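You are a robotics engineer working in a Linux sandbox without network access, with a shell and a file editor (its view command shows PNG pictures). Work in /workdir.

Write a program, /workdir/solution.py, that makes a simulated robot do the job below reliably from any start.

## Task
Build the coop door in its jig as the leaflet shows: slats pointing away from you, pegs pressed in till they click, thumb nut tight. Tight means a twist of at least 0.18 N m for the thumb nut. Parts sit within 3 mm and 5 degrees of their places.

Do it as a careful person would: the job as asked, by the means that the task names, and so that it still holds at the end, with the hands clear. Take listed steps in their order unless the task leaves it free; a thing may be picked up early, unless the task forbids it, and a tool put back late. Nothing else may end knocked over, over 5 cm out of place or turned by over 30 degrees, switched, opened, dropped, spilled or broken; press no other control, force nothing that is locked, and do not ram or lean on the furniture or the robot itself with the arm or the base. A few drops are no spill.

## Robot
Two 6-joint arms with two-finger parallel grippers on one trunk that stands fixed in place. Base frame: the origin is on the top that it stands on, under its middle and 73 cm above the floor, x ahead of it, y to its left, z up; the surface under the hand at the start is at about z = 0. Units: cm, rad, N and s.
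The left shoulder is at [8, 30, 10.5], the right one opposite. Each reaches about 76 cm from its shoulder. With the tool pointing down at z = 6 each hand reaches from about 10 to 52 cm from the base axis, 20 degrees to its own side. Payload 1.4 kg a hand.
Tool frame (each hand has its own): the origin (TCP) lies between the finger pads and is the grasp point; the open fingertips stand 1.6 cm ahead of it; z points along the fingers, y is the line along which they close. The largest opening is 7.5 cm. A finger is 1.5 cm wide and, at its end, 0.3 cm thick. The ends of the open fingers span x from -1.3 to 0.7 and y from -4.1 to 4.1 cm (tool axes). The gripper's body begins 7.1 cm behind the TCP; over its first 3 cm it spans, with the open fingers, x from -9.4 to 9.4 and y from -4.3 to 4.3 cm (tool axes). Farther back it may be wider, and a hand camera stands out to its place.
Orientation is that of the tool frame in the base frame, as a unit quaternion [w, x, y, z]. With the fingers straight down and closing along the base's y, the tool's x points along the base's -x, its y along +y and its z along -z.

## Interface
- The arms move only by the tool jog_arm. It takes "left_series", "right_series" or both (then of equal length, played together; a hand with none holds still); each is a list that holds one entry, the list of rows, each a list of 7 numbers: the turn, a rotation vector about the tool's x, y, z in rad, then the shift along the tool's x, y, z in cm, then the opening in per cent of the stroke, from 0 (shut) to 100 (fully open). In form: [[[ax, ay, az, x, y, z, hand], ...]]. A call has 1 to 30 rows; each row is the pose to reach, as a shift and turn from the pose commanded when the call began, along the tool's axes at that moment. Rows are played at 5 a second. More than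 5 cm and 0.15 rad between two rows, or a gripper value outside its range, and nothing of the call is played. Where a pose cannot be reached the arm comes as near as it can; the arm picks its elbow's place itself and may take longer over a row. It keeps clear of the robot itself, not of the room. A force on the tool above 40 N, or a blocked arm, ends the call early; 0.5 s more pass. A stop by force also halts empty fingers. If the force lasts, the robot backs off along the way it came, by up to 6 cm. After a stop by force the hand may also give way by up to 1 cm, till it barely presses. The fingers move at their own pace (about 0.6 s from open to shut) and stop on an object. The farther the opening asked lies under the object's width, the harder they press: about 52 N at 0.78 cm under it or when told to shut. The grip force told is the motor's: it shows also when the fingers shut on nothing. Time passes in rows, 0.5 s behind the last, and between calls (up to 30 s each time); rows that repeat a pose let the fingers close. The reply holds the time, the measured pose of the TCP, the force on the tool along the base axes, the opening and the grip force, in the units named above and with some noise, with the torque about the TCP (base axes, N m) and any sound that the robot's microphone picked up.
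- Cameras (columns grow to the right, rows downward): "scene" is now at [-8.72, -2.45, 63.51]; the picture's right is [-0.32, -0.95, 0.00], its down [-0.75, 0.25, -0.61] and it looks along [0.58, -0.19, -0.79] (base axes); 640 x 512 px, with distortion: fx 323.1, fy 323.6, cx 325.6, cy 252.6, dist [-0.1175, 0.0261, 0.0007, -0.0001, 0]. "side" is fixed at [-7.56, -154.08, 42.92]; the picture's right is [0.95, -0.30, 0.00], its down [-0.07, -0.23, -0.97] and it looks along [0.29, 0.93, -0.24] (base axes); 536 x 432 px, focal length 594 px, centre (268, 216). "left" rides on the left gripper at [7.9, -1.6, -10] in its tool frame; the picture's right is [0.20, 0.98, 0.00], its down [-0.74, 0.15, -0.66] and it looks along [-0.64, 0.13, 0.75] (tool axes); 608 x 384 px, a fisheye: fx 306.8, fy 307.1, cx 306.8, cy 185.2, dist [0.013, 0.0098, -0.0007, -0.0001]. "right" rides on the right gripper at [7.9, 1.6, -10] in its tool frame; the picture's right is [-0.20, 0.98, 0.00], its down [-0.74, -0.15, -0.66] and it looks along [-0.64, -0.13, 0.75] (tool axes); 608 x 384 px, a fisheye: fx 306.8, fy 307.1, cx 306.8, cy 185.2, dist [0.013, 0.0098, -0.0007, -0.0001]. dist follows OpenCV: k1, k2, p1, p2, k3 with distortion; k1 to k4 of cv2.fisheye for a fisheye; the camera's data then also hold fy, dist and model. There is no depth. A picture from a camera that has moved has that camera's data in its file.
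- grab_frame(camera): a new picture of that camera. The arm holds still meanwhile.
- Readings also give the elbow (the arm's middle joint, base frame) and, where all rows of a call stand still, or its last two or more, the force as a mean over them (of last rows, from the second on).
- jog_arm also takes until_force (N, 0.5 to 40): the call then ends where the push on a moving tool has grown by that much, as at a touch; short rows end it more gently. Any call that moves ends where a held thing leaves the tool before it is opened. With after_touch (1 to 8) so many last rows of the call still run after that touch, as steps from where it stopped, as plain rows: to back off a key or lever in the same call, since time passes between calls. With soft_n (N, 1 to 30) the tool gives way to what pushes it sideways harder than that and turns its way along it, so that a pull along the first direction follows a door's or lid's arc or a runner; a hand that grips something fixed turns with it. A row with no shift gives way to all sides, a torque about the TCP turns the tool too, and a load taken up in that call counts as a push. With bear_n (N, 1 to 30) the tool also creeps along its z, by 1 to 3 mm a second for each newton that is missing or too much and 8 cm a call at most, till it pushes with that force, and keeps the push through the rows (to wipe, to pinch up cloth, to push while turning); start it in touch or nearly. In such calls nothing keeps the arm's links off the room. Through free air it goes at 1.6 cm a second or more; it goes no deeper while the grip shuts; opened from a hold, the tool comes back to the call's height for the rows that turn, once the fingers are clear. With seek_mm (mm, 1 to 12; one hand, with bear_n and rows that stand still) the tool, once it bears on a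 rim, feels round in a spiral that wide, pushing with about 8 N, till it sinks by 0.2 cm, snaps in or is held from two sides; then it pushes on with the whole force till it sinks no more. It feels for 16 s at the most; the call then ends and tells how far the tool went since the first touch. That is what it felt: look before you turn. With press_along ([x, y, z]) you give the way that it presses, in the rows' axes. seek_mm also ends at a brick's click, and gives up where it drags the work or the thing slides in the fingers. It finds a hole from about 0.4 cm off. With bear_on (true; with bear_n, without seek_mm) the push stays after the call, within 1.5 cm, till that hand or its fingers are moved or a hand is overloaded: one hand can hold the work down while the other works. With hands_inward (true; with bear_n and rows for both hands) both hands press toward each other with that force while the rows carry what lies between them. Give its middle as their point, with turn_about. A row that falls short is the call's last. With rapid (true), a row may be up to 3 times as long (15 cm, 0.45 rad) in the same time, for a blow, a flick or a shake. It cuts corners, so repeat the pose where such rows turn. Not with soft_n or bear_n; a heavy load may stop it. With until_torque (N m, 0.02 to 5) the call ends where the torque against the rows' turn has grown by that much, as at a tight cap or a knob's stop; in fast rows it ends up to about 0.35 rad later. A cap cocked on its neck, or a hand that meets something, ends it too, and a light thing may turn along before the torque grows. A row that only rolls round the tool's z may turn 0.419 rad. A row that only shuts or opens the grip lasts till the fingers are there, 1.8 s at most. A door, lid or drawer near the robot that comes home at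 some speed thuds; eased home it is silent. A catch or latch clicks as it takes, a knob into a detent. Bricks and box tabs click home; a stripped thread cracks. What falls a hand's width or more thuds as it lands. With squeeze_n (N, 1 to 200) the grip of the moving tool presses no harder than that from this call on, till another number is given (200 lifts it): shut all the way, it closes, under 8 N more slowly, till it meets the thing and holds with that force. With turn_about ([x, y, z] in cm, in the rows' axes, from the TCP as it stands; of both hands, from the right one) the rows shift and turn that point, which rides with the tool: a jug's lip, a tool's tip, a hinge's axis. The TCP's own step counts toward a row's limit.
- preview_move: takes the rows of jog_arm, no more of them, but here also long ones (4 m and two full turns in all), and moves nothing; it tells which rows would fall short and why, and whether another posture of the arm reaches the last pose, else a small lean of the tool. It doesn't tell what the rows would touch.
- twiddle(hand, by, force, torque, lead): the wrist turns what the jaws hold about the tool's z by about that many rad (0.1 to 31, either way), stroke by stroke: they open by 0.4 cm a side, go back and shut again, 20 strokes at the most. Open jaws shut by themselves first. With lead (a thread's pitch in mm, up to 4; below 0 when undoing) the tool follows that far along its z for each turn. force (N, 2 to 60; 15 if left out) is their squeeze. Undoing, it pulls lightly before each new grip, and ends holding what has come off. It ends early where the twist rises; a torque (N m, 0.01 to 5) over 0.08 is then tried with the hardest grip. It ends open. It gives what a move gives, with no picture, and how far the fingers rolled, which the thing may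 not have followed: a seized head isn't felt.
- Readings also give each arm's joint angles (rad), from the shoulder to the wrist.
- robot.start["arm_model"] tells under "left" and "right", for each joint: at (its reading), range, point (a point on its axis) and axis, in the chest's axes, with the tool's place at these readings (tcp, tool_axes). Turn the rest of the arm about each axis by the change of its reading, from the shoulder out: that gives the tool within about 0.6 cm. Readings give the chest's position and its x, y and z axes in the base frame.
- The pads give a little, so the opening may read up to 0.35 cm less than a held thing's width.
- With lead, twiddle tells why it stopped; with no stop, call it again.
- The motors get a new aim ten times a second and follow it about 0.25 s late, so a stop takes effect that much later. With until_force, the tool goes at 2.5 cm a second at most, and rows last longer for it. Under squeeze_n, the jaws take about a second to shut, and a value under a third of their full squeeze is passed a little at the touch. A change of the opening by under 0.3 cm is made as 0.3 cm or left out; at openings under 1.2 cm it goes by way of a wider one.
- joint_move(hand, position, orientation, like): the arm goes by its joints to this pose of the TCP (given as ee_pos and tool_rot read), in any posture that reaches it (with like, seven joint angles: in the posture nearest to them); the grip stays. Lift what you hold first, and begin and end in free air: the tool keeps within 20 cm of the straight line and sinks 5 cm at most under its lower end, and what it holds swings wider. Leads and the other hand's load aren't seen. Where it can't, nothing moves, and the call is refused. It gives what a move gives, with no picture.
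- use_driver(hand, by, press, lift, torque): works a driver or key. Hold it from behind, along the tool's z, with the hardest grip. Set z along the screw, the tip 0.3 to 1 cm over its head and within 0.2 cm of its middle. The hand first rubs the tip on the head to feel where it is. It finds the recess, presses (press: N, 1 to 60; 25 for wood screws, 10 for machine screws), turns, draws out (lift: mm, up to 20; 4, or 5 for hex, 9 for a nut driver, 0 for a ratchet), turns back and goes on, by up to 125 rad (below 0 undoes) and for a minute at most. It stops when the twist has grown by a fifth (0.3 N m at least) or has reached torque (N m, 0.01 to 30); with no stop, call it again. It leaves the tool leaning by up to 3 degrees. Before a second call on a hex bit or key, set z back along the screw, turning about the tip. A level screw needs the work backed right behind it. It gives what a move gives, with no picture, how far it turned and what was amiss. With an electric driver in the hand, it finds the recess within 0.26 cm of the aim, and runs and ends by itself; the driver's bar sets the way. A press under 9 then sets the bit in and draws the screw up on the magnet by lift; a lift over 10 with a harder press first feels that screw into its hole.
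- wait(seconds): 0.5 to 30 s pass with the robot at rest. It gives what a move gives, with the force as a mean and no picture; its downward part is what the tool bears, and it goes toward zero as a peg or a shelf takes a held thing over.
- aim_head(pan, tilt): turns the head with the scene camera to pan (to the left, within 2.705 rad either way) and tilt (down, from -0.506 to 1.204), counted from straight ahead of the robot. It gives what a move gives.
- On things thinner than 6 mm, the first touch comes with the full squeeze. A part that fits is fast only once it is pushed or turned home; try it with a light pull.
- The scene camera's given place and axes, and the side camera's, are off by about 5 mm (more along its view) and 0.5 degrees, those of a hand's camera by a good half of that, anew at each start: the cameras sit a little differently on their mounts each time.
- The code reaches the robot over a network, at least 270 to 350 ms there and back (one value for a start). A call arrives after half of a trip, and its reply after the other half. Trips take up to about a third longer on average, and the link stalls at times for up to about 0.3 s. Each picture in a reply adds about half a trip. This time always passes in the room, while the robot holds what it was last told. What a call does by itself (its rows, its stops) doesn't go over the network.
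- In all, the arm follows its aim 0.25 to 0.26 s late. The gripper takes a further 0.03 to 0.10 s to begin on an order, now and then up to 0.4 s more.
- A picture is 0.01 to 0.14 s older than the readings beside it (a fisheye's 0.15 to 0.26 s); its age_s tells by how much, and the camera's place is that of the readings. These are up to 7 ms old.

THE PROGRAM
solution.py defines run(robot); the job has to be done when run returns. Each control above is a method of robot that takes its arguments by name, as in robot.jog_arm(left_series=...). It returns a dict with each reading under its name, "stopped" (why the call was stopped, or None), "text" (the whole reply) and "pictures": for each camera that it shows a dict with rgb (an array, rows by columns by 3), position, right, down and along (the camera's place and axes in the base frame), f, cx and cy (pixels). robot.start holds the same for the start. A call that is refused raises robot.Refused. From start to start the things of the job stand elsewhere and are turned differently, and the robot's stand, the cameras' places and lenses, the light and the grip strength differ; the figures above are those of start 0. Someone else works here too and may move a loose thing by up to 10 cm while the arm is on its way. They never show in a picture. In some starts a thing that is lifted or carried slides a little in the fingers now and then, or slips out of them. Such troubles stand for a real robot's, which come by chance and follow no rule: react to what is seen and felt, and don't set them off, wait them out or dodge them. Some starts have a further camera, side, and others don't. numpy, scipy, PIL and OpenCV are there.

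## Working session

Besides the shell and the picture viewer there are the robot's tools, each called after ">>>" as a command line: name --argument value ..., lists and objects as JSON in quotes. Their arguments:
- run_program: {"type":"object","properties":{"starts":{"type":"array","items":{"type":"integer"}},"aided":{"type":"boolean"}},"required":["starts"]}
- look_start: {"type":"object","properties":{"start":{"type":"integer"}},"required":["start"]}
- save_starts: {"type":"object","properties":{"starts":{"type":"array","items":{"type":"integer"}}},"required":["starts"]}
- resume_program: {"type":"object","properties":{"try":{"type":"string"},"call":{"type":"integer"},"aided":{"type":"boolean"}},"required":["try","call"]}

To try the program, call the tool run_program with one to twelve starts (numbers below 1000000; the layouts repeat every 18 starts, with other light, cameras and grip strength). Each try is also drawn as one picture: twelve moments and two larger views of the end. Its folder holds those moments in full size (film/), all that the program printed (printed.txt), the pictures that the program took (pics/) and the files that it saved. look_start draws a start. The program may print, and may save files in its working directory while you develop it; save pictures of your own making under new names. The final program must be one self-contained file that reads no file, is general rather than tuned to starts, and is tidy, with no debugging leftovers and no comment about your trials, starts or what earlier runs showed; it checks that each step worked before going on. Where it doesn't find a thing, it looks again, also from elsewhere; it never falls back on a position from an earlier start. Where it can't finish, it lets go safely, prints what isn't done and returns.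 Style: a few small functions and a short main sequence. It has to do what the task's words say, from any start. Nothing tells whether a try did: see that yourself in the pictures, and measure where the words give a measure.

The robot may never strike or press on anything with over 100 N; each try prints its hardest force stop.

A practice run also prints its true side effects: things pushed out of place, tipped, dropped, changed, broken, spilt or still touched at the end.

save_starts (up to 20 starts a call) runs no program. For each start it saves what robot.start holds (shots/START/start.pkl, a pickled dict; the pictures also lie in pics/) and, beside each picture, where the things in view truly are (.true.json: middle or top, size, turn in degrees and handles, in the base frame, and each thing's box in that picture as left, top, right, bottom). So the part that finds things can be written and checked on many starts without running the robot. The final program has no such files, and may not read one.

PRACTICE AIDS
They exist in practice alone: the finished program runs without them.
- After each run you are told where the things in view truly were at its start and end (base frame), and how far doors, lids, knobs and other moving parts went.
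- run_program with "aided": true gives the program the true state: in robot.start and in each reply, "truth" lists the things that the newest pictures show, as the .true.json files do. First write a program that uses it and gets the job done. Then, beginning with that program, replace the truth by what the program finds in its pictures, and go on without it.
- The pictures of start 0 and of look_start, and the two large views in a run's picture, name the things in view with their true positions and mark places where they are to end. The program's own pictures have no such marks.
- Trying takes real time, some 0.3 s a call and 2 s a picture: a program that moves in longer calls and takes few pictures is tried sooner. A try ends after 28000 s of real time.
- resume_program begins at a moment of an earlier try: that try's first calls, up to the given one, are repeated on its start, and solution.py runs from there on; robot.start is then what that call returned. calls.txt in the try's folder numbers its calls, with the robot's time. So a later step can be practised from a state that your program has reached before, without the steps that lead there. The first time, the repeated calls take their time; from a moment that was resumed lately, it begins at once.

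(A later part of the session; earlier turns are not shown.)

```bash
cd /workdir && cat src/80_steps.py src/90_main.py
```

```text
# ---------------------------------------------------------------- the steps

TIGHT = 0.32      # N m on the nut, with a margin over the 0.18 asked
TAPS = sorted(zip(*combos(range(-3, 4), range(-3, 4))), key=lambda tap: np.hypot(tap[0] - 0.1, 1.2 * tap[1]))


def glide(held, goals, pace=0.5, rock=0.6):
    """Takes a held thing through poses, whatever it touches, and rocks it there. Returns how far above the last it stays."""
    arm = held.arm
    rows = arm.rows(arm.solve(held.tool_for(np.array(goals)), arm.q)[0], pace)
    ahead = rows + FRICTION * np.tanh(np.diff([arm.q] + rows, axis=0) / 0.0005)
    arm.play(list(ahead) + (arm.shake(rows[-1], rock) if rock else rows[-1:]))
    print('   glide', (held.where() - goals[-1])[:3, 3], np.degrees(twist(inv(goals[-1]) @ held.where())[:3]), 'F', arm.read('wrist_force'), arm.read('ft_torque'), arm.read('gripper_width'))      # DEV
    if abs(arm.read("gripper_width") - held.width) > 0.5:
        raise Lost
    return (held.where() - goals[-1])[2, 3]


def best_seat(bench, seats, height=0.0):
    """Of some poses that are all right for the held thing, the handiest, as judged at a height above them."""
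    held = bench.held
    tools = held.tool_for(up(height) @ seats)
    score = rate(held.arm, tools, held.width + 1, bench.solids()) - np.abs(held.arm.solve(tools)[0][:, 5]) / 50
    return seats[score.argmax()]


def aside(held, goal, ahead, left=0.0, above=0.0):
    """The goal, shifted away from the hand's camera, to its left and upward."""
    yaw = heading(held.tool_for(goal)) + 180
    return flat(0, 0, 0, yaw) @ flat(ahead, left, above) @ flat(0, 0, 0, -yaw) @ goal


def enter(held, mouth, step, dip, tries):
    """Lowers a part into its hole or onto its stud, tapping round the place till it dips. Returns the pose at the mouth."""
    for ahead, left in TAPS[:tries]:
        goal = aside(held, mouth, step * ahead, step * left)
        held.arm.settle(held.tool_for(up(0.4) @ goal))
        if glide(held, [up(-dip) @ goal], 0.3, 0.5) < 0.47 * dip:
            return goal
        glide(held, [up(0.5) @ goal], rock=0)
    raise Lost


def misplaced(kind, M, seat):
    turned = abs(wrap(heading(M) - heading(seat), kind.period))
    return turned > 3 or np.abs(carry(M, kind.points) - carry(seat, kind.points)).max() > 0.45


def leave(bench, seat, *astray):
    """Lets the held part go and looks at it. If it isn't at its seat, as at one of the poses 'astray', takes it up again."""
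    held = bench.held
    let_go(bench, 0.9)
    M = bench.inspect(held.kind, [seat, *astray])
    if not misplaced(held.kind, M, seat):
        bench.fixed += [(seat, piece) for piece in held.kind.pieces]
    elif take(bench, held.arm, held.kind, M, inv(held.pose), held.width + 1.1):
        raise Lost
    else:
        raise Trouble(f"the {held.kind.name} lies askew")


def fit_brace(bench):
    """Pushes the brace's far end into its corner, then swings the other against the frame's long side and lowers it there."""
    held = fetch(bench, BRACE)
    seat = best_seat(bench, bench.frame @ flat(0, 0, BRACE_SEAT, np.array([-58.0, 122.0])), 3)
    way = -np.sign(held.pose[0, 0])
    tip = flat(way * BRACE.length / 2, 0)

    def slanted(ahead, height, pitch, yaw=0.0, roll=0.0):
        shift = flat(way * ahead, way * max(ahead, 0) / 4, height, yaw)
        return seat @ tip @ shift @ about(1, way * pitch) @ about(0, way * roll) @ inv(tip)

    bring(bench, slanted(-1, 2.5, 7, -2), False)
    held.arm.settle(held.tool_for(slanted(-1, 0.7, 6, -2)))
    glide(held, [slanted(1.2, 0.7, 6, -2)], 0.3)
    glide(held, [slanted(1.2, 1.0, -0.8, yaw, 4) for yaw in (-2.5, 3)], 0.2)
    glide(held, [slanted(1.2, 1.0, -0.8, 2.2)], 0.2)
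    if glide(held, [slanted(1.0, -0.1, -0.5, 1.5), slanted(0.3, -0.2, 0)], 0.3) > 0.45:
        raise Lost
    leave(bench, seat, slanted(0, 0, 3.3))


def fit_slat(bench, groove):
    """Draws a slat back against the stop and lowers it into its groove."""
    held, seat = fetch(bench, SLAT), bench.frame @ flat(0, groove, FRAME_TOP)
    bring(bench, seat @ flat(0.6, 3, 2.5))
    measure_hold(bench, [1.0, 0.1, 0.15, 0, 0.05, 0.01])
    held.arm.move(held.tool_for(seat @ flat(0.6, 0, 2)))
    held.arm.settle(held.tool_for(seat @ flat(0.6, 0, 0.6)))
    glide(held, [seat @ flat(-0.7, 0, 0.5)])
    glide(held, [seat @ flat(-0.7, y, -0.15) for y in (0, 0.6, -0.6, 0)], 0.3)
    glide(held, [seat @ flat(-0.4, 0, -0.05)])
    leave(bench, seat)


def sink(held, mouth):
    """Pushes a peg on through its slat into the frame, steering against the wrist's give and stirring where it catches."""
    upright, steer = mouth @ PEG_LYING, np.zeros(6)
    for depth, radius in ((1.5, 0), (1.9, 0), (2.2, 0), (2.4, 0), (2.2, 0.4), (2.4, 0.6), (2.6, 0)):
        way = np.c_[np.r_[circle(radius, 6 if radius else 0), [(0, 0)]], np.full(7 if radius else 1, -depth)]
        glide(held, upright @ pose(way + steer[3:], steer[:3]) @ inv(PEG_LYING), 0.3, 0.5)
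        off = twist(inv(upright) @ held.where() @ PEG_LYING)
        print('   sink', depth, radius, off * [57.3, 57.3, 57.3, 1, 1, 1])      # DEV
        if not -1.6 < off[5] < -0.88:
            break
        steer -= off * [0.8, 0.8, 0, 0.8, 0.8, 0]
    glide(held, [up(off[5] + 0.1) @ mouth], 0.3, 0.5)
    if off[5] > -0.88:
        raise Lost


def stand_peg(bench, mouth):
    """Brings a peg to its hole and sets its tip into the slat. Returns the peg's pose at the hole's mouth."""
    held = fetch(bench, PEG)
    goal = best_seat(bench, flat(*mouth, np.arange(0, 360, 10.0)) @ inv(PEG_LYING), -1.75)
    bring(bench, aside(held, goal, 2.7, 0, 0.9))
    place = find_hole(measure_hold(bench, [0.02, 0.02, 0.5, 0, 0, 0]), flat(*mouth))
    print('   hole', None if place is None else place - mouth)      # DEV
    if place is None:
        raise Lost
    return enter(held, aside(held, pose(place - mouth) @ goal, 0.11), 0.22, 0.85, 2)


def press(bench, place):
    """Presses a standing peg with the shut fingers' ends till it clicks. Returns how far above its home they got."""
    arm, steer = bench.right, np.zeros(2)
    yaw, tilt = combos(np.arange(0, 360, 30), [0, 5, 10, 15])
    tools = tool(*place, DOOR_TOP + 1.2, yaw, tilt) @ pose([-0.2, 0, -1.6])
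    home = tools[(rate(arm, tools, 0, bench.solids()) - norm((tools - arm.aim())[:, :3, :3], axis=(1, 2)) / 20 - tilt / 30).argmax()]
    arm.opening = 0
    bench.travel(arm, up(3) @ home)
    arm.settle(up(1.8) @ home)
    for depth in np.arange(-0.8, 2.5, 0.35):
        clicked = "snap" in arm.sounds
        moved = arm.move(flat(*steer, -depth) @ home, 0.3)
        off, force = (arm.where() - home)[:3, 3], arm.read("wrist_force")[2]
        steer = np.clip(steer - 0.6 * off[:2], -0.9, 0.9)
        print('   press %.1f' % depth, off, arm.read('wrist_force'), arm.sounds, round(heading(home) + 180), round(np.degrees(np.arccos(-home[2, 2]))))      # DEV
        if clicked or not moved or force > 32 or norm(off[:2]) > 0.6 or off[2] < -0.7:
            break
    arm.move(up(HOVER) @ home, 1.2)
    return off[2]


def fit_peg(bench, hole):
    """Stands a peg in its hole and presses it home. One that doesn't click is taken by its head and set in anew."""
    arm, mouth = bench.right, carry(bench.frame, [[*hole[:2], DOOR_TOP]])[0]
    if bench.standing is None:
        goal, arm.sounds = stand_peg(bench, mouth), ""
    else:
        goal, stands, grip = bench.standing
        if take(bench, arm, PEG, stands, grip, PEG.width + 1.2):
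            bench.standing = None
    if bench.held:
        sink(bench.held, goal)
        bench.standing = goal, bench.held.where(), inv(bench.held.pose)
        let_go(bench, 0.9)
    height = press(bench, (goal @ PEG_LYING)[:2, 3])
    if "snap" in arm.sounds or height < -0.7:
        bench.standing = None
    if "snap" not in arm.sounds:
        raise Lost
    bench.fixed.append((flat(*mouth[:2], DOOR_TOP - 2.6), UPRIGHT_PEG[0]))


def fit_button(bench):
    """Slips the turn button down the stud, along the slats."""
    held = fetch(bench, BUTTON)
    seat = best_seat(bench, bench.frame @ flat(*STUD, BOSS_TOP, np.array([0.0, 180.0])), 3)
    mouth = up(STUD_TOP - BOSS_TOP) @ seat
    bring(bench, up(0.9) @ mouth)
    measure_hold(bench, [1, 0.02, 0.02, 0, 0.03, 0.01])
    goal = enter(held, mouth, 0.14, 0.65, 31)
    for depth in (1.7, STUD_TOP - BOSS_TOP + 0.1):
        if glide(held, [up(-depth) @ goal], 0.3) > 0.5:
            raise Lost
    bench.stud = held.where()[:2, 3]
    leave(bench, seat)


def roll(arm, place, begin, end, **options):
    """Turns the upright tool about its own axis, from one yaw to another."""
    rows = arm.rows(arm.solve(tool(*place, np.linspace(begin, end, int(abs(end - begin) / 6.5) + 2)[1:]))[0], 1)
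    return arm.play(rows + rows[-1:], **options)


def regrip(arm, place, yaw):
    """Lets the nut go and takes it by other flats, as far back as the wrist allows. Returns the new yaw."""
    back = yaw + 45 * ((100 - yaw) // 45)
    arm.grip(NUT.width + 1)
    roll(arm, place, yaw, back)
    arm.settle(tool(*place, back))
    if abs(arm.grip(0) - NUT.width) > 0.6:
        raise Trouble("the thumb nut isn't on its stud")
    return back


def screw_down(arm, place):
    """Turns the nut stroke by stroke till it seats, then little by little till it is tight."""
    yaw, drag = regrip(arm, place, -90.0), [0.08]
    for _ in range(30):
        if roll(arm, place, yaw, -90, until_torque=0.12):
            drag.append(arm.read("ft_torque")[2])
            print('   stroke', arm.where()[:3, 3] - place, arm.read('wrist_force'), arm.read('ft_torque'), arm.read('gripper_width'))      # DEV
            yaw = regrip(arm, place, -90.0)
            continue
        yaw, twists = wrap(heading(arm.where()) + 180), [0, 0]
        yaw = regrip(arm, place, yaw) if yaw < -40 else yaw
        for yaw in yaw - np.arange(2, 48, 2.5):
            q = arm.solve(tool(*place, yaw), arm.q)[0]
            arm.play([q] + arm.shake(q, 0.5))
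            twists.append(arm.read("ft_torque")[2] - np.median(drag))
            print('   tight %.1f %.1f %.2f' % (yaw, wrap(heading(arm.where()) + 180), twists[-1]), arm.read('wrist_force'), arm.read('gripper_width'), arm.sounds)      # DEV
            if np.mean(twists[-2:]) > TIGHT:
                return
        yaw = regrip(arm, place, yaw)
    raise Trouble("the thumb nut doesn't get tight")


def fit_nut(bench):
    """Starts the thumb nut on the stud and screws it down."""
    held, seat = fetch(bench, NUT), bench.frame @ flat(*STUD, BOSS_TOP)
    mouth = flat(*bench.stud, STUD_TOP, heading(tool(0, 0, 0) @ held.pose))
    bring(bench, up(0.9) @ mouth)
    measure_hold(bench, [1, 0.02, 0.02, 0, 0, 0])
    goal = enter(held, mouth, 0.14, 0.65, 31)
    glide(held, [up(-1.0) @ goal], 0.3, 0.5)
    try:
        roll(held.arm, np.r_[goal[:2, 3], held.tool_for(up(-0.9) @ goal)[2, 3]], 0, -90, until_torque=0.12)
        screw_down(held.arm, np.r_[goal[:2, 3], BOSS_TOP + BUTTON.height + 2.3])
    finally:
        let_go(bench, 1.3)
    bench.fixed.append((up(BUTTON.height) @ seat, NUT.points))
    if misplaced(BUTTON, bench.inspect(BUTTON, [seat]), seat):
        raise Trouble("the turn button has turned with the nut")


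# ---------------------------------------------------------------- the job

def persist(bench, step, *args):
    """Does a step, anew where it miscarries."""
    for _ in range(6):
        try:
            free_hand(bench)
            return step(bench, *args)
        except Lost:
            print('   LOST', _tb.format_exc().split('\n')[-5:-3])      # DEV
            continue
    raise Trouble("it keeps going wrong")


STEPS = ([("survey", Bench.survey), ("brace", fit_brace)]
         + [(f"slat {number}", fit_slat, groove) for number, groove in enumerate(GROOVES, 1)]
         + [(f"peg {number}", fit_peg, hole) for number, hole in enumerate(HOLES, 1)]
         + [("turn button", fit_button), ("thumb nut", fit_nut)])


def stand_clear(bench):
    """Lays down what is still held and draws both arms back."""
    for action in (free_hand, lambda _: bench.park(bench.right), lambda _: bench.park(bench.left)):
        try:
            action(bench)
        except (Lost, Trouble, bench.robot.Refused):
            print("An arm couldn't be drawn back all the way.")


def run(robot):
    bench, steps = Bench(robot), list(STEPS)
    try:
        while steps:
            persist(bench, *steps[0][1:])
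            steps.pop(0)
    except Exception as reason:
        print(f"Not done: {', '.join(step[0] for step in steps)} ({reason}).")
    stand_clear(bench)
```

```bash
cd /workdir && for s in 46 139 136 129 143 104 141 142 144 145 114 138; do echo "$s: $(ls -d runs/*_start$s | xargs -n1 basename | tr '\n' ' ')"; done; cat dev/lib.py; ls runs/035_start114; ls runs/035_start114/pics | grep png | tr '\n' ' '
```

```text
46: 030_start46 035_start46 
139: 035_start139 
136: 035_start136 
129: 035_start129 
143: 035_start143 
104: 035_start104 
141: 035_start141 
142: 035_start142 
144: 035_start144 
145: 035_start145 
114: 035_start114 036_start114 
138: 035_start138 
import sys,glob,pickle,json,time,os
from PIL import Image
for f in sorted(glob.glob('/workdir/src/[0-9]*.py')): exec(compile(open(f).read(),f,'exec'))
np.set_printoptions(suppress=True,linewidth=220,precision=2)
def load(run):
    D=pickle.load(open(f'/workdir/runs/{run}/log.pkl','rb')); fs=sorted((f for f in glob.glob(f'/workdir/runs/{run}/pics/*.png') if not os.path.basename(f).startswith('000')),key=lambda f:int(os.path.basename(f).split('_')[0])); i=len(fs)-sum(len(e['reply']['pictures']) for e in D['log'])
    for e in D['log']:
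        for c,p in e['reply']['pictures'].items():
            assert c in fs[i],(c,fs[i]); p['file']=fs[i]; i+=1
    return D
def pic(p):
    p=dict(p)
    if 'rgb' not in p: p['rgb']=np.array(Image.open(p['file']).convert('RGB'))
    return p
class Still:
    class Refused(Exception): pass
    def __init__(s,start): s.start=start
def pics(D,cam): return [e['reply']['pictures'][cam] for e in D['log'] if cam in e['reply']['pictures']]
def truth(D):
    best=[]
    for e in D['log']:
        t=e['reply'].get('truth')
        if t and len(t)>len(best): best=t
    return best
def save(a,f='/workdir/tmp/a.png'): Image.fromarray(np.clip(a,0,255).astype(np.uint8)).save(f)
def tile(ims,cols):
    h=max(i.shape[0] for i in ims); w=max(i.shape[1] for i in ims); W=np.zeros((h*(-(-len(ims)//cols)),w*cols,3),np.float32)
    for k,i in enumerate(ims): W[k//cols*h:k//cols*h+i.shape[0],k%cols*w:k%cols*w+i.shape[1]]=i
    return W

_D={}
def cached(run):
    if run not in _D: _D[run]=load(run)
    return _D[run]
def getview(run,call,side='right'):
    """Calibrated, balanced view of a logged grab; returns arm, view, hand pose."""
    D=cached(run); S=D['extra']['states']; st=S[min(S)]
    arm=D.setdefault('arm'+side,None) or Arm(Still(D['start']),side); D['arm'+side]=arm
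    s=st['arms'][side=='left']; arm.errors=s['errors']; arm.tone=s['tone']
    arm.reply=next(e['reply'] for e in D['log'][call-2::-1] if side+'_joint angles' in e['reply']); arm.q=np.array(arm.read('joint angles'))[JOINTS]
    class R:
        def grab_frame(s,camera): return dict(pictures={camera:pic(D['log'][call-1]['reply']['pictures'][camera])})
    arm.robot=R(); view=Bench.snap(None,arm); view.truth=D['log'][call-1]['reply'].get('truth') or []; view.frame=st['frame']; view.fixed=st['fixed']
    return arm,view,view.pose@inv(arm.eye())
def grabs(run,side='right'): return [i for i,e in enumerate(cached(run)['log'],1) if side in e['reply']['pictures']]
def draw(view,kind,M,im,col):
    p,_=outline(view,kind.pieces,M)
    for u,v in view.pixel(carry(M,np.r_[p,kind.holes])): cv2.circle(im,(int(u*16),int(v*16)),12,col,-1,shift=4)
def crop(view,im,point,half=45,zoom=3):
    u,v=view.pixel(np.array([point]))[0]
    return cv2.resize(cv2.getRectSubPix(np.float32(im),(2*half,2*half),(float(u),float(v))),None,fx=zoom,fy=zoom,interpolation=cv2.INTER_CUBIC)
calls.txt
film
film.png
pics
printed.txt
solution.py
000_left.png 000_right.png 000_scene.png 000_side.png 005_scene.png 008_left.png 011_left.png 014_left.png 017_left.png 020_left.png 023_left.png 026_left.png 030_left.png 033_left.png 036_left.png 042_right.png 045_right.png 048_right.png 052_right.png 056_right.png 060_right.png 064_right.png 067_right.png 069_right.png 072_right.png 076_right.png 078_right.png 081_right.png 083_right.png 086_right.png 088_right.png 091_right.png 093_right.png 097_right.png 099_right.png 1001_right.png 1003_right.png 1006_right.png 1010_scene.png 1013_right.png 1015_right.png 1017_right.png 1020_right.png 1023_right.png 1026_right.png 1029_right.png 102_right.png 1031_right.png 1033_right.png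 1035_right.png 1038_right.png 1040_right.png 1042_right.png 1044_right.png 1046_right.png 1048_right.png 1051_right.png 1053_right.png 1055_right.png 1058_right.png 105_right.png 1062_right.png 1065_right.png 1068_right.png 1072_right.png 1075_right.png 1078_right.png 1083_right.png 109_right.png 112_right.png 116_right.png 120_right.png 126_right.png 142_right.png 147_left.png 152_left.png 163_right.png 168_left.png 175_left.png 185_right.png 192_right.png 199_right.png 207_right.png 210_right.png 216_right.png 218_right.png 222_right.png 227_left.png 234_left.png 244_right.png 249_right.png 259_right.png 262_right.png 266_right.png 269_right.png 272_right.png 275_right.png 279_scene.png 282_right.png 285_right.png 288_right.png 293_scene.png 296_right.png 299_right.png 302_right.png 307_scene.png 310_right.png 313_right.png 316_right.png 320_scene.png 323_right.png 325_right.png 327_right.png 330_right.png 333_right.png 337_right.png 340_right.png 342_right.png 344_right.png 346_right.png 349_right.png 352_right.png 354_right.png 356_right.png 358_right.png 360_right.png 363_right.png 365_right.png 367_right.png 371_right.png 374_right.png 377_right.png 380_right.png 384_right.png 388_right.png 391_right.png 394_scene.png 397_right.png 400_right.png 403_right.png 407_scene.png 410_right.png 413_right.png 416_right.png 420_scene.png 423_right.png 426_right.png 429_right.png 433_scene.png 436_right.png 439_right.png 442_right.png 446_scene.png 449_right.png 451_right.png 453_right.png 456_right.png 459_right.png 462_right.png 465_right.png 467_right.png 470_right.png 472_right.png 475_right.png 477_right.png 479_right.png 481_right.png 483_right.png 485_right.png 488_right.png 490_right.png 493_right.png 496_right.png 499_right.png 502_right.png 505_right.png 509_right.png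 512_right.png 515_right.png 519_scene.png 522_right.png 525_right.png 528_right.png 532_scene.png 535_right.png 538_right.png 541_right.png 545_scene.png 548_right.png 551_right.png 554_right.png 558_scene.png 561_right.png 563_right.png 565_right.png 568_right.png 571_right.png 574_right.png 577_right.png 579_right.png 581_right.png 583_right.png 587_right.png 589_right.png 591_right.png 593_right.png 595_right.png 597_right.png 600_right.png 602_right.png 604_right.png 607_right.png 610_right.png 613_right.png 617_right.png 621_left.png 623_left.png 625_left.png 627_left.png 629_left.png 631_left.png 633_left.png 636_left.png 638_left.png 640_left.png 644_right.png 646_right.png 650_right.png 654_scene.png 657_right.png 659_right.png 661_right.png 664_right.png 667_right.png 670_right.png 673_right.png 675_right.png 677_right.png 679_right.png 682_right.png 684_right.png 687_right.png 689_right.png 691_right.png 693_right.png 696_right.png 698_right.png 700_right.png 703_right.png 706_right.png 709_right.png 712_right.png 716_right.png 719_right.png 723_right.png 726_scene.png 729_right.png 731_right.png 733_right.png 736_right.png 739_right.png 742_right.png 745_right.png 747_right.png 749_right.png 751_right.png 754_right.png 756_right.png 758_right.png 760_right.png 763_right.png 765_right.png 768_right.png 770_right.png 772_right.png 775_right.png 778_right.png 781_right.png 784_right.png 788_left.png 790_left.png 792_left.png 794_left.png 796_left.png 798_left.png 800_left.png 804_left.png 806_left.png 808_left.png 812_right.png 814_right.png 817_right.png 821_scene.png 824_right.png 826_right.png 829_right.png 833_scene.png 836_right.png 838_right.png 840_right.png 843_right.png 846_right.png 849_right.png 852_right.png 854_right.png 856_right.png 858_right.png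 861_right.png 863_right.png 865_right.png 867_right.png 869_right.png 871_right.png 875_right.png 877_right.png 879_right.png 882_right.png 885_right.png 888_right.png 891_right.png 895_right.png 898_right.png 901_right.png 904_scene.png 907_right.png 909_right.png 911_right.png 914_right.png 917_right.png 920_right.png 923_right.png 925_right.png 927_right.png 929_right.png 932_right.png 934_right.png 936_right.png 938_right.png 940_right.png 942_right.png 945_right.png 947_right.png 950_right.png 953_right.png 956_right.png 959_right.png 962_right.png 966_left.png 968_left.png 970_left.png 972_left.png 974_left.png 976_left.png 978_left.png 981_left.png 983_left.png 985_left.png 989_right.png 991_right.png 994_right.png 998_scene.png 
```

```bash
cd /workdir && cat src/10_geo.py src/15_things.py src/20_view.py src/25_hand.py src/50_find.py
```

```text
"""Builds the coop door in its jig: brace, four slats, eight pegs, turn button, thumb nut.

Lengths are in cm, headings and tilts in degrees, poses are 4 x 4 matrices in the base frame.
"""
import cv2
import numpy as np
from scipy import ndimage
from scipy.optimize import least_squares
from scipy.spatial.transform import Rotation

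inv, norm = np.linalg.inv, np.linalg.norm


class Trouble(Exception):
    """A step can't be finished."""


class Lost(Exception):
    """A step has to begin anew: its part has left the hand or won't go in, or the arm's way is barred."""


# ---------------------------------------------------------------- geometry

def pose(shift=(0, 0, 0), turn=(0, 0, 0)):
    """Pose (or array of poses) from a shift and a rotation vector."""
    shift, turn = np.broadcast_arrays(np.asarray(shift, float), np.asarray(turn, float))
    M = np.zeros(shift.shape[:-1] + (4, 4))
    M[..., :3, :3] = Rotation.from_rotvec(turn.reshape(-1, 3).copy()).as_matrix().reshape(M[..., :3, :3].shape)
    M[..., :3, 3], M[..., 3, 3] = shift, 1
    return M


def from_axes(axes, place):
    u, _, vt = np.linalg.svd(np.transpose(axes))
    M = pose(place)
    M[:3, :3] = u @ vt
    return M


def twist(M):
    """Rotation vector and shift of a pose, as six numbers."""
    return np.concatenate([Rotation.from_matrix(M[..., :3, :3]).as_rotvec(), M[..., :3, 3]], -1)


def about(axis, degrees):
    return pose(turn=np.radians(degrees)[..., None] * np.eye(3)[axis])


def flat(x, y, z=0.0, yaw=0.0):
    return pose(np.stack(np.broadcast_arrays(x, y, z), -1)) @ about(2, np.asarray(yaw, float))


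def tool(x, y, z, yaw=0.0, tilt=0.0):
    """Tool pose. Yaw is the heading from the hand's camera to its fingers; tilt swings them that way."""
    return flat(x, y, z, yaw) @ about(1, 180.0 - np.asarray(tilt, float))


def up(height):
    return flat(0, 0, height)


def carry(M, points):
    """Points moved by a pose (or by each of an array of poses)."""
    return np.asarray(points, float) @ np.swapaxes(M[..., :3, :3], -1, -2) + M[..., None, :3, 3]


def heading(M):
    return np.degrees(np.arctan2(M[..., 1, 0], M[..., 0, 0]))


def wrap(degrees, period=360):
    return (degrees + period / 2) % period - period / 2


def combos(*values):
    """Every combination of the values, as one flat array for each."""
    return [a.ravel().astype(float) for a in np.meshgrid(*values, indexing="ij")]


# ---------------------------------------------------------------- the things, each in its own axes as it lies

def prism(outline, low, high):
    return np.array([[x, y, z] for z in (low, high) for x, y in outline], float)


def box(xs, ys, zs):
    return np.array([[x, y, z] for x in xs for y in ys for z in zs], float)


def circle(radius, corners=16):
    return radius * np.stack([f(np.arange(corners) * 2 * np.pi / corners) for f in (np.cos, np.sin)], 1)


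def ramp(value, none, full):
    return np.clip((value - none) / (full - none), 0, 1)


class Kind:
    """A kind of thing: its convex pieces, its holes, and its tones beyond the table's (typical ones, and a test)."""

    def __init__(self, name, pieces, tones, likeness, period=180, holes=()):
        self.name, self.pieces, self.likeness, self.period = name, pieces, likeness, period
        self.tones, self.holes = np.array(tones, np.float32), np.reshape(holes, (-1, 3))
        self.points = np.concatenate(pieces)
        self.length, self.width, self.height = np.ptp(self.points, axis=0)
        # To count as found: how much of one has to be in view, how well it has to fit, how many of its holes have to show.
        needs = {"peg": (0.4, 0.78, 0), "thumb nut": (0.6, 0.55, 1), "peg block": (0.3, 0.6, 3)}
        self.least_shown, self.least_score, self.least_holes = needs.get(name, (0.6, 0.55, 0))


class Thing:
    """A loose thing and where it was last seen. The doubt is the greater the farther and poorer that view was."""

    def __init__(self, kind, M, doubt=np.inf):
        self.kind, self.pose, self.doubt = kind, M, doubt


TABLE, WALL = np.array([[-4, -79], [74, 42]]), 44.5
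FRAME_TOP, SLAT_THICK, BLOCK_TOP, NUT_THICK = 3.4, 1.2, 2.2, 1.6
DOOR_TOP, BRACE_SEAT, BOSS_TOP, STUD_TOP = FRAME_TOP + SLAT_THICK, 1.8, 4.7, 7.4
GROOVES = 6.2 * (np.arange(4) - 1.5)
HOLES = np.array([[x, y, FRAME_TOP] for x in (9.5, -9.5) for y in GROOVES])
STUD = (0, -14)
JIG = [box((-13.7, 13.7), (-18.2, 18.2), (0, 2.5)), box((-16.8, 14.9), (-18.55, 18.55), (0, 1.25)),
       box((-15.7, -14), (-14.5, 14.5), (0, 4.3)), box((-11.5, 11.5), (-16, 16), (0, 3.7)),
       box((-7, 7), (13, 16.6), (0, 4.8)), box((-1.3, 1.3), (-15.3, -12.7), (0, BOSS_TOP)),
       box((-0.3, 0.3), (-14.3, -13.7), (0, STUD_TOP))]
LEAFLET, LEAFLET_LEAN = box((0, 8), (-21.3, 21.3), (0, 30)), 25.0

# An upright peg has its tip at the origin. A lying one rests on its head's rim and on its shank, tip ahead.
UPRIGHT_PEG = [np.r_[prism(circle(0.79), 2.6, 3.6), prism(circle(0.6), 3.79, 3.8)],
               np.r_[prism(circle(0.4), 0.6, 2.6), prism(circle(0.22), 0, 0.01)]]
PEG_LYING = flat(1.87, 0, 0.29) @ about(1, -79.0)

BRACE = Kind("brace", [prism([(-14.05, 0), (-13.05, 1.6), (11.5, 1.6), (14.05, 0), (13.05, -1.6), (-11.5, -1.6)], 0, 1.6)], (0, 0, 0.08),
             lambda light, red, yellow: ramp(yellow - red, 0.02, 0.06) * ramp(yellow, 0.34, 0.26) * ramp(red, -0.25, -0.15))
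SLAT = Kind("slat", [prism([(-14, -2.4), (-14, 2.4), (11.76, 2.4), (14.16, 0), (11.76, -2.4)], 0, SLAT_THICK)], (0, 0.08, 0.47),
            lambda light, red, yellow: ramp(yellow - abs(red), 0.17, 0.3), 360, [(-9.5, 0, SLAT_THICK), (9.5, 0, SLAT_THICK)])
PEG = Kind("peg", [carry(PEG_LYING, piece) for piece in UPRIGHT_PEG], (0, 0.115, 0.06),
           lambda light, red, yellow: ramp(red, 0.04, 0.09) * ramp(red, 0.34, 0.26) * ramp(yellow, 0.3, 0.2), 360)
BUTTON = Kind("turn button", [box((-3.4, 3.4), (-1, 1), (0, 1.2))], (0, -0.7, 0.14),
              lambda light, red, yellow: ramp(red, -0.25, -0.4), 180, [(0, 0, 1.2)])
NUT = Kind("thumb nut", [prism(circle(1.4, 8), 0.4, NUT_THICK), prism(circle(0.6, 8), 0, 0.4)], (-0.7, -0.11, -0.19),
           lambda light, red, yellow: np.maximum(ramp(red + yellow + 0.1 * light, -0.17, -0.24), ramp(light, -0.9, -1.25))
           * ramp(red, -0.5, -0.35), 45, [(0, 0, NUT_THICK)])
BLOCK = Kind("peg block", [box((-8, 8), (-4.2, 4.2), (0, BLOCK_TOP))], (0, -0.04, -0.09),
             lambda light, red, yellow: ramp(red + yellow, -0.04, -0.09) * ramp(red + yellow, -0.28, -0.2),
             180, box((-5.7, -1.9, 1.9, 5.7), (-2.2, 2.2), [BLOCK_TOP]))
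KINDS = [BRACE, SLAT, PEG, BUTTON, NUT, BLOCK]


# ---------------------------------------------------------------- pictures

class View:
    """A picture with its lens and pose. Its tones are brightness, red/green and green/blue, all as logs."""

    def __init__(self, picture):
        self.rgb = np.asarray(picture["rgb"], np.float32)
        self.pose = from_axes([picture["right"], picture["down"], picture["along"]], picture["position"])
        self.focal = np.array([picture["f"], picture.get("fy", picture["f"])])
        self.centre = np.array([picture["cx"], picture["cy"]])
        self.dist = np.r_[picture.get("dist", []), np.zeros(5)]
        self.fisheye = picture.get("model") == "fisheye"
        logs = np.log(cv2.GaussianBlur(self.rgb, (0, 0), 0.7) + 4)
        self.tones = np.dstack([logs.mean(2), logs[..., 0] - logs[..., 1], logs[..., 1] - logs[..., 2]])
        self.clear = np.ones(self.rgb.shape[:2], np.float32)

    def bend(self, d):
        """The lens' distortion of ideal picture coordinates."""
        k, r2 = self.dist, (d * d).sum(-1, keepdims=True)
        if self.fisheye:
            return d * (1 + r2 * (k[0] + r2 * (k[1] + r2 * (k[2] + r2 * k[3]))))
        p, r2 = k[[3, 2]], np.minimum(r2, 3)
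        return d * (1 + r2 * (k[0] + r2 * (k[1] + r2 * k[4])) + 2 * (d @ p)[..., None]) + p * r2

    def project(self, local):
        """Pixels of points given in the camera's own axes."""
        side = np.maximum(norm(local[..., :2], axis=-1), 1e-9)
        scale = np.arctan2(side, local[..., 2]) / side if self.fisheye else 1 / np.maximum(local[..., 2], 1e-3)
        return self.bend(local[..., :2] * scale[..., None]) * self.focal + self.centre

    def pixel(self, points):
        return self.project((np.asarray(points, float) - self.pose[:3, 3]) @ self.pose[:3, :3])

    def ray(self, pixels):
        """Directions of pixels in the camera's own axes."""
        seen = (np.asarray(pixels, float) - self.centre) / self.focal
        d = seen.copy()
        for _ in range(20):
            d += seen - self.bend(d)
        r = np.maximum(norm(d, axis=-1, keepdims=True), 1e-9)
        angle = r if self.fisheye else np.arctan(r)
        return np.concatenate([d / r * np.sin(angle), np.cos(angle)], -1)

    def ground(self, pixels, height):
        """Where the pixels' rays meet a level plane."""
        way = self.ray(pixels) @ self.pose[:3, :3].T
        return self.pose[:3, 3] + way * ((height - self.pose[2, 3]) / np.minimum(way[..., 2], -0.05))[..., None]

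    def sample(self, pixels):
        """Tones at a 2-d array of pixels, and whether each is in clear view."""
        u, v = np.moveaxis(pixels, -1, 0).astype(np.float32)
        return (cv2.remap(self.tones, u, v, cv2.INTER_LINEAR, borderMode=cv2.BORDER_REPLICATE),
                cv2.remap(self.clear, u, v, cv2.INTER_LINEAR) > 0.99)

    def plan(self, low, high, height, step):
        """The view from above of a level rectangle: its points, tones and clear part (rows run along x)."""
        x, y = np.meshgrid(*[np.arange(a, b, step) for a, b in zip(low[:2], high[:2])], indexing="ij")
        points = np.dstack([x, y, np.full_like(x, height)])
        return (points, *self.sample(self.pixel(points)))

    def balance(self, tone):
        """Makes the tones count from the table's: its given colour, and its brightness in this picture."""
        self.tones -= tone
        _, tones, clear = self.plan(*TABLE, 0, 0.7)
        plain = clear & (np.abs(tones[..., 1:]).max(-1) < 0.03)
        self.tones[..., 0] -= np.median(tones[plain, 0] if plain.sum() > 50 else self.tones[..., 0])

    def hide(self, points, margin=2):
        """Marks what lies behind the convex hull of these points as out of view."""
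        points = np.asarray(points)
        local = carry(inv(self.pose), (points[:, None] + np.linspace(0, 1, 5)[:, None, None, None] * (points - points[:, None])).reshape(-1, 3))
        local = local[local[:, 2] > (0.05 if self.fisheye else 0.4) * norm(local, axis=1)]
        if len(local):
            hull = local[cv2.convexHull(np.float32(local[:, :2] / local[:, 2:]), returnPoints=False)[:, 0]]
            edge = np.int32(self.project(np.linspace(hull, np.roll(hull, -1, 0), 12, axis=1).reshape(-1, 3)))
            cv2.fillPoly(self.clear, [edge], 0)
            cv2.polylines(self.clear, [edge], True, 0, 2 * margin)


# ---------------------------------------------------------------- the hand's shape, in the tool frame

# Cuts through a finger: z, and there its ends along x and its thickness.
FINGER = np.array([[1.6, -0.3, 0.7, 0.25], [0.8, -0.95, 0.7, 0.35], [0, -1.5, 0.7, 0.47], [-1.3, -2.4, 0.7, 0.72],
                   [-2.4, -3.6, 0.7, 1.15], [-3.5, -5.5, 0.7, 1.6], [-4.3, -7.3, 0.7, 1.9], [-5.2, -9.4, 0.7, 2.3],
                   [-7, -9.4, 0.7, 2.4]])
PAD = np.array([0.15, 0, 1.12])      # the middle of the pads' ends
# Balls (middle, radius) round the gripper's body and its camera's stalk.
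BODY = np.array([[-4.4, 0, -10.5, 4.5], [-4.4, 0, -15, 3.8], [-0.5, 0, -9.5, 3], [-7, 0, -9, 3], [4, 0, -10.7, 1.8]])


def finger_points(opening, across=2):
    """Points on both fingers, by finger and cut."""
    return np.array([[[[x, side * (opening / 2 + y), z] for x in np.linspace(back, front, across) for y in (0, thick)]
                      for z, back, front, thick in FINGER] for side in (-1, 1)])


def hide_hand(view, hand, opening):
    for finger in finger_points(opening):
        for cuts in (finger[:4], finger[3:]):
            view.hide(carry(hand, cuts.reshape(-1, 3)))
    view.clear[int(0.8 * len(view.clear)):] = 0


def pinch(x, y, z, yaw=0.0, tilt=0.0):
    """The tool pose that has the pads' ends at this point."""
    return tool(x, y, z, yaw, tilt) @ pose(-PAD)


# ---------------------------------------------------------------- finding things

LYING = np.array([3, 3, 0, 0, 0, 0.5])      # how far a fit may shift and turn a thing that lies flat


def outline(view, pieces, M):
    """Points on a thing's outline as the camera sees it (in the thing's axes), with their outward picture normals."""
    eye, points, normals = view.pose[:3, 3], [], []
    shadows = [((carry(M, p) - eye)[:, :2] / np.maximum(eye[2] - carry(M, p)[:, 2:], 0.1)).astype(np.float32) for p in pieces]
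    spacing = np.clip(np.ptp(np.concatenate(pieces)) / 30, 0.2, 0.6)
    for piece, shadow in zip(pieces, shadows):
        hull = piece[cv2.convexHull(shadow, returnPoints=False)[:, 0]]
        for a, b in zip(hull, np.roll(hull, -1, 0)):
            count = int(np.ceil(norm(b - a) / spacing))
            for point in a + (b - a) * ((np.arange(count) + 0.5) / count)[:, None]:
                way = carry(M, [point])[0] - eye
                if not any(cv2.pointPolygonTest(cv2.convexHull(other), tuple(way[:2] / max(-way[2], 0.1)), False) > 0
                           for other in shadows if other is not shadow):
                    points.append(point)
                    normals.append((b - a) / norm(b - a))
    points = np.array(points)
    along = view.pixel(carry(M, points + 0.01 * np.array(normals))) - view.pixel(carry(M, points))
    return points, along[:, ::-1] * [-1, 1] / norm(along, axis=1, keepdims=True)


def find_edges(view, kind, pixels, normals, reach):
    """How far out along each normal the kind's colour ends, whether that place is in view and whether it ends there."""
    steps = np.arange(-np.ceil(reach) - 3, np.ceil(reach) + 3.1, 0.5)
    tones, clear = view.sample(pixels[:, None] + steps[:, None] * normals[:, None])
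    inside, weights = tones[:, :3].mean(1), [0.4 if kind.tones[0] else 0, 1, 1]
    alike = clear[:, 0] & (kind.likeness(*inside.T) > 0.5)
    own = np.median(inside[alike], 0) if alike.sum() > 3 else kind.tones
    contrast = (own - tones[:, -3:].mean(1)) * weights
    contrast = np.where(clear[:, -1:] & (norm(contrast, axis=1, keepdims=True) > 0.04), contrast, kind.tones * weights)
    size = np.maximum(norm(contrast, axis=1), 0.06)
    drop = -ndimage.gaussian_filter1d((tones * weights * contrast[:, None]).sum(2) / size[:, None] ** 2, 2, axis=1, order=1)
    clear = ndimage.minimum_filter1d(clear, 7, axis=1)
    rows, at = np.arange(len(pixels)), (drop * clear * np.exp(-0.5 * (steps / reach) ** 2))[:, 4:-4].argmax(1) + 4
    before, peak, after = (drop[rows, at + i] for i in (-1, 0, 1))
    shift = steps[at] + 0.5 * np.clip((after - before) / np.maximum(2 * (2 * peak - before - after), 1e-9), -1, 1)
    within = kind.likeness(*(sum(tones[rows, np.maximum(at - i, 0)] for i in (4, 5, 6)) / 3).T)
    return shift, clear[:, len(steps) // 2], clear[rows, at] & (peak > 0.04) & (within > 0.3)


def find_hole(view, M, reach=0.7, step=0.04):
    """The middle of a dark round hole near the origin of M, in its plane; None if none is in clear view."""
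    x, y = np.mgrid[-reach - 0.8:reach + 0.8:step, -reach - 0.8:reach + 0.8:step]
    points = carry(M, np.dstack([x, y, 0 * x]))
    tones, clear = view.sample(view.pixel(points))
    light, r = np.exp(tones[..., 0]), np.hypot(*np.ogrid[-19:20, -19:20]) * step
    core, ring = (cv2.filter2D(light, -1, np.float32(part / part.sum())) for part in (r < 0.35, (r > 0.55) & (r < 0.75)))
    best = np.unravel_index(np.where(np.hypot(x, y) < reach, core / ring, 9).argmin(), x.shape)
    away = np.hypot(x - x[best], y - y[best])
    if core[best] > 0.65 * ring[best] or not clear[away < 0.6].all():
        return None
    dark = ramp(light, 0.8 * ring[best], 0.5 * (ring[best] + core[best])) * (away < 0.62)
    return (points * dark[..., None]).sum((0, 1)) / dark.sum()


def fit_pose(view, kind, guess, freedom=LYING, reaches=(1.0, 0.5, 0.25, 0.15), holed=True):
    """Moves a thing's pose till its outline and holes lie on the picture's.

    Returns the pose, the share of the outline in view, and the share of that which the picture bears out.
    """
    x, M = np.zeros(6), guess
    for reach in reaches:
        points, normals = outline(view, kind.pieces, M)
        pixels = view.pixel(carry(M, points))
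        scale = view.focal[0] / np.median(norm(carry(M, points) - view.pose[:3, 3], axis=1))
        shift, shown, found = find_edges(view, kind, pixels, normals, max(reach * scale, 2))
        if found.sum() < 6:
            return M, shown.mean(), 0.0
        targets = (pixels + shift[:, None] * normals)[found]
        holes = [(hole, find_hole(view, M @ pose(hole))) for hole in kind.holes if holed and reach < 0.3]
        holes = np.reshape([pair for pair in holes if pair[1] is not None], (-1, 2, 3))

        def residuals(x):
            M = guess @ pose(*(x * freedom).reshape(2, 3))
            edges = ((view.pixel(carry(M, points[found])) - targets) * normals[found]).sum(1)
            edges /= (1 + (edges / max(0.8, 0.4 * reach * scale)) ** 2) ** 0.25
            return np.r_[edges, 8 * (view.pixel(carry(M, holes[:, 0])) - view.pixel(holes[:, 1])).ravel(), x]

        x = least_squares(residuals, x, max_nfev=8).x
        M = guess @ pose(*(x * freedom).reshape(2, 3))
    found[found] = np.abs(residuals(x)[:found.sum()]) < max(1.1, (0.07 + kind.length / 300) * scale)
    ends = np.abs(points[:, 1]) < 0.47 * kind.width
    agreed = [(found & shown & part).sum() / max((shown & part).sum(), 1) for part in (True, ends)]
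    return M, min(shown.mean(), 2 * shown[ends].mean()), min(agreed[0], agreed[1] + 0.15)


def stands_out(view, kind, M):
    """How much more of the kind's colour lies within a thing's outline (in its worst piece) than just round it."""
    hulls = [cv2.convexHull(np.int32(16 * view.pixel(carry(M, piece)))) for piece in kind.pieces]
    masks = [cv2.fillConvexPoly(np.zeros(view.clear.shape, np.uint8), hull, 1, shift=4) > 0 for hull in hulls]
    away = cv2.distanceTransform(np.uint8(~np.any(masks, 0)), cv2.DIST_L2, 3)
    ring = (away > 1.5) & (away < 2.5 + 0.4 * view.focal[0] / norm(M[:3, 3] - view.pose[:3, 3]))
    shares = [kind.likeness(*view.tones[part & (view.clear > 0)].T) for part in masks + [ring]]
    shares = [share.mean() if len(share) else 0.5 for share in shares]
    return min(shares[:-1]) - shares[-1]


def candidates(view, kind, level):
    """Rough poses at which the kind's footprint matches its colour in the view from above."""
    step, eye = np.clip(kind.width / 8, 0.2, 0.5), view.pose[:3, 3]
    reach = 2.0 * (eye[2] - level)
    low, high = np.maximum(TABLE[0], eye[:2] - reach), np.minimum(TABLE[1], eye[:2] + reach)
    points, tones, clear = view.plan(low, high, level + kind.height / 2, step)
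    clear &= norm(points[..., :2] - eye[:2], axis=2) < reach
    votes = np.float32((kind.likeness(*np.moveaxis(tones, -1, 0)) - 0.4) * clear)
    half = int((kind.length / 2 + 2.5) / step)
    yaws = np.arange(0, 360 if kind is PEG else min(kind.period, 180), min(45, 140 / kind.length))
    scores = []
    for yaw in yaws:
        shape = np.zeros((2 * half + 1,) * 2, np.uint8)
        for piece in kind.pieces:
            corners = carry(flat(0, 0, 0, yaw), piece)[:, 1::-1] / step + half
            cv2.fillConvexPoly(shape, cv2.convexHull(np.int32(16 * corners)), 1, shift=4)
        away = ndimage.distance_transform_edt(1 - shape) * step
        ring = (away > 0.3) & (away < 0.4 + 3 * step)
        scores.append(cv2.filter2D(votes, -1, np.float32(shape / shape.sum() - ring / ring.sum()), borderType=cv2.BORDER_CONSTANT))
    best, turn, found = np.max(scores, 0), np.argmax(scores, 0), []
    while best.max() > 0.38 and len(found) < 12:
        at = np.unravel_index(best.argmax(), best.shape)
        found.append(flat(*points[at][:2], level, yaws[turn[at]]))
        local = np.abs(carry(inv(found[-1]), points))
        best[(local[..., 0] < 0.5 * kind.length + 0.5) & (local[..., 1] < 0.5 * kind.width + 0.8)] = 0
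    return found


def same(kind, M, other):
    """Whether two things of a kind can't lie at both of these poses."""
    x, y, z = np.abs((inv(M) @ other)[:3, 3])
    return x < 0.7 * kind.length and y < 0.8 * kind.width and z < 1


def find(view, kind, level=0.0):
    """All things of this kind that lie at the level in good view."""
    fits, found = [], []
    for guess in candidates(view, kind, level):
        for turn in np.arange(0.0, kind.period, 180):
            M, shown, agreed = fit_pose(view, kind, guess @ about(2, turn))
            holes = sum(find_hole(view, M @ pose(hole), 0.3) is not None for hole in kind.holes)
            if shown > kind.least_shown and agreed > 0.6 and holes >= kind.least_holes:
                fits.append(((agreed + stands_out(view, kind, M)) / 2, M))
    for score, M in sorted(fits, key=lambda fit: -fit[0]):
        if score > kind.least_score and not any(same(kind, M, other.pose) or same(kind, other.pose, M) for other in found):
            found.append(Thing(kind, M, norm(M[:3, 3] - view.pose[:3, 3]) / score ** 3))
    return found


def largest_patch(view, low, height, gap, test):
    """The points of a level plane that make the largest patch whose tones pass the test, bridging gaps of some cells."""
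    points, tones, clear = view.plan(low, TABLE[1], height, 0.25)
    passed = ndimage.binary_opening(clear & test(*np.moveaxis(cv2.GaussianBlur(tones, (0, 0), 0.7), -1, 0)))
    labels, count = ndimage.label(ndimage.binary_dilation(passed, iterations=gap))
    labels *= passed
    return points[labels == 1 + np.bincount(labels.ravel())[1:].argmax()][:, :2] if count else np.zeros((0, 2))


def find_frame(view):
    """The pose of the red door frame, its long side across x; None if it isn't in full view."""
    patch = largest_patch(view, TABLE[0], FRAME_TOP, 1, lambda light, red, yellow: red > 0.27)
    middle, sides, angle = cv2.minAreaRect(np.float32(patch))
    return flat(*middle, 0, wrap(angle, 90)) if np.abs(np.sort(sides) - [23, 32]).max() < 2.5 else None


def find_leaflet(view, frame):
    """The pose of the pale leaflet that leans behind the jig, from its foot; None if it isn't in view."""
    patch = largest_patch(view, frame[:2, 3] + [13, -45], 0, 6,
                          lambda light, red, yellow: (light > -0.1) & (abs(red + 0.095) < 0.04) & (abs(yellow + 0.135) < 0.045))
    if len(patch) < 2000:
        return None
    front = np.percentile(patch[:, 0], 0.5)
    foot = patch[patch[:, 0] < front + 4, 1]
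    return flat(front - 0.5, (foot.min() + foot.max()) / 2) @ about(1, LEAFLET_LEAN)
```

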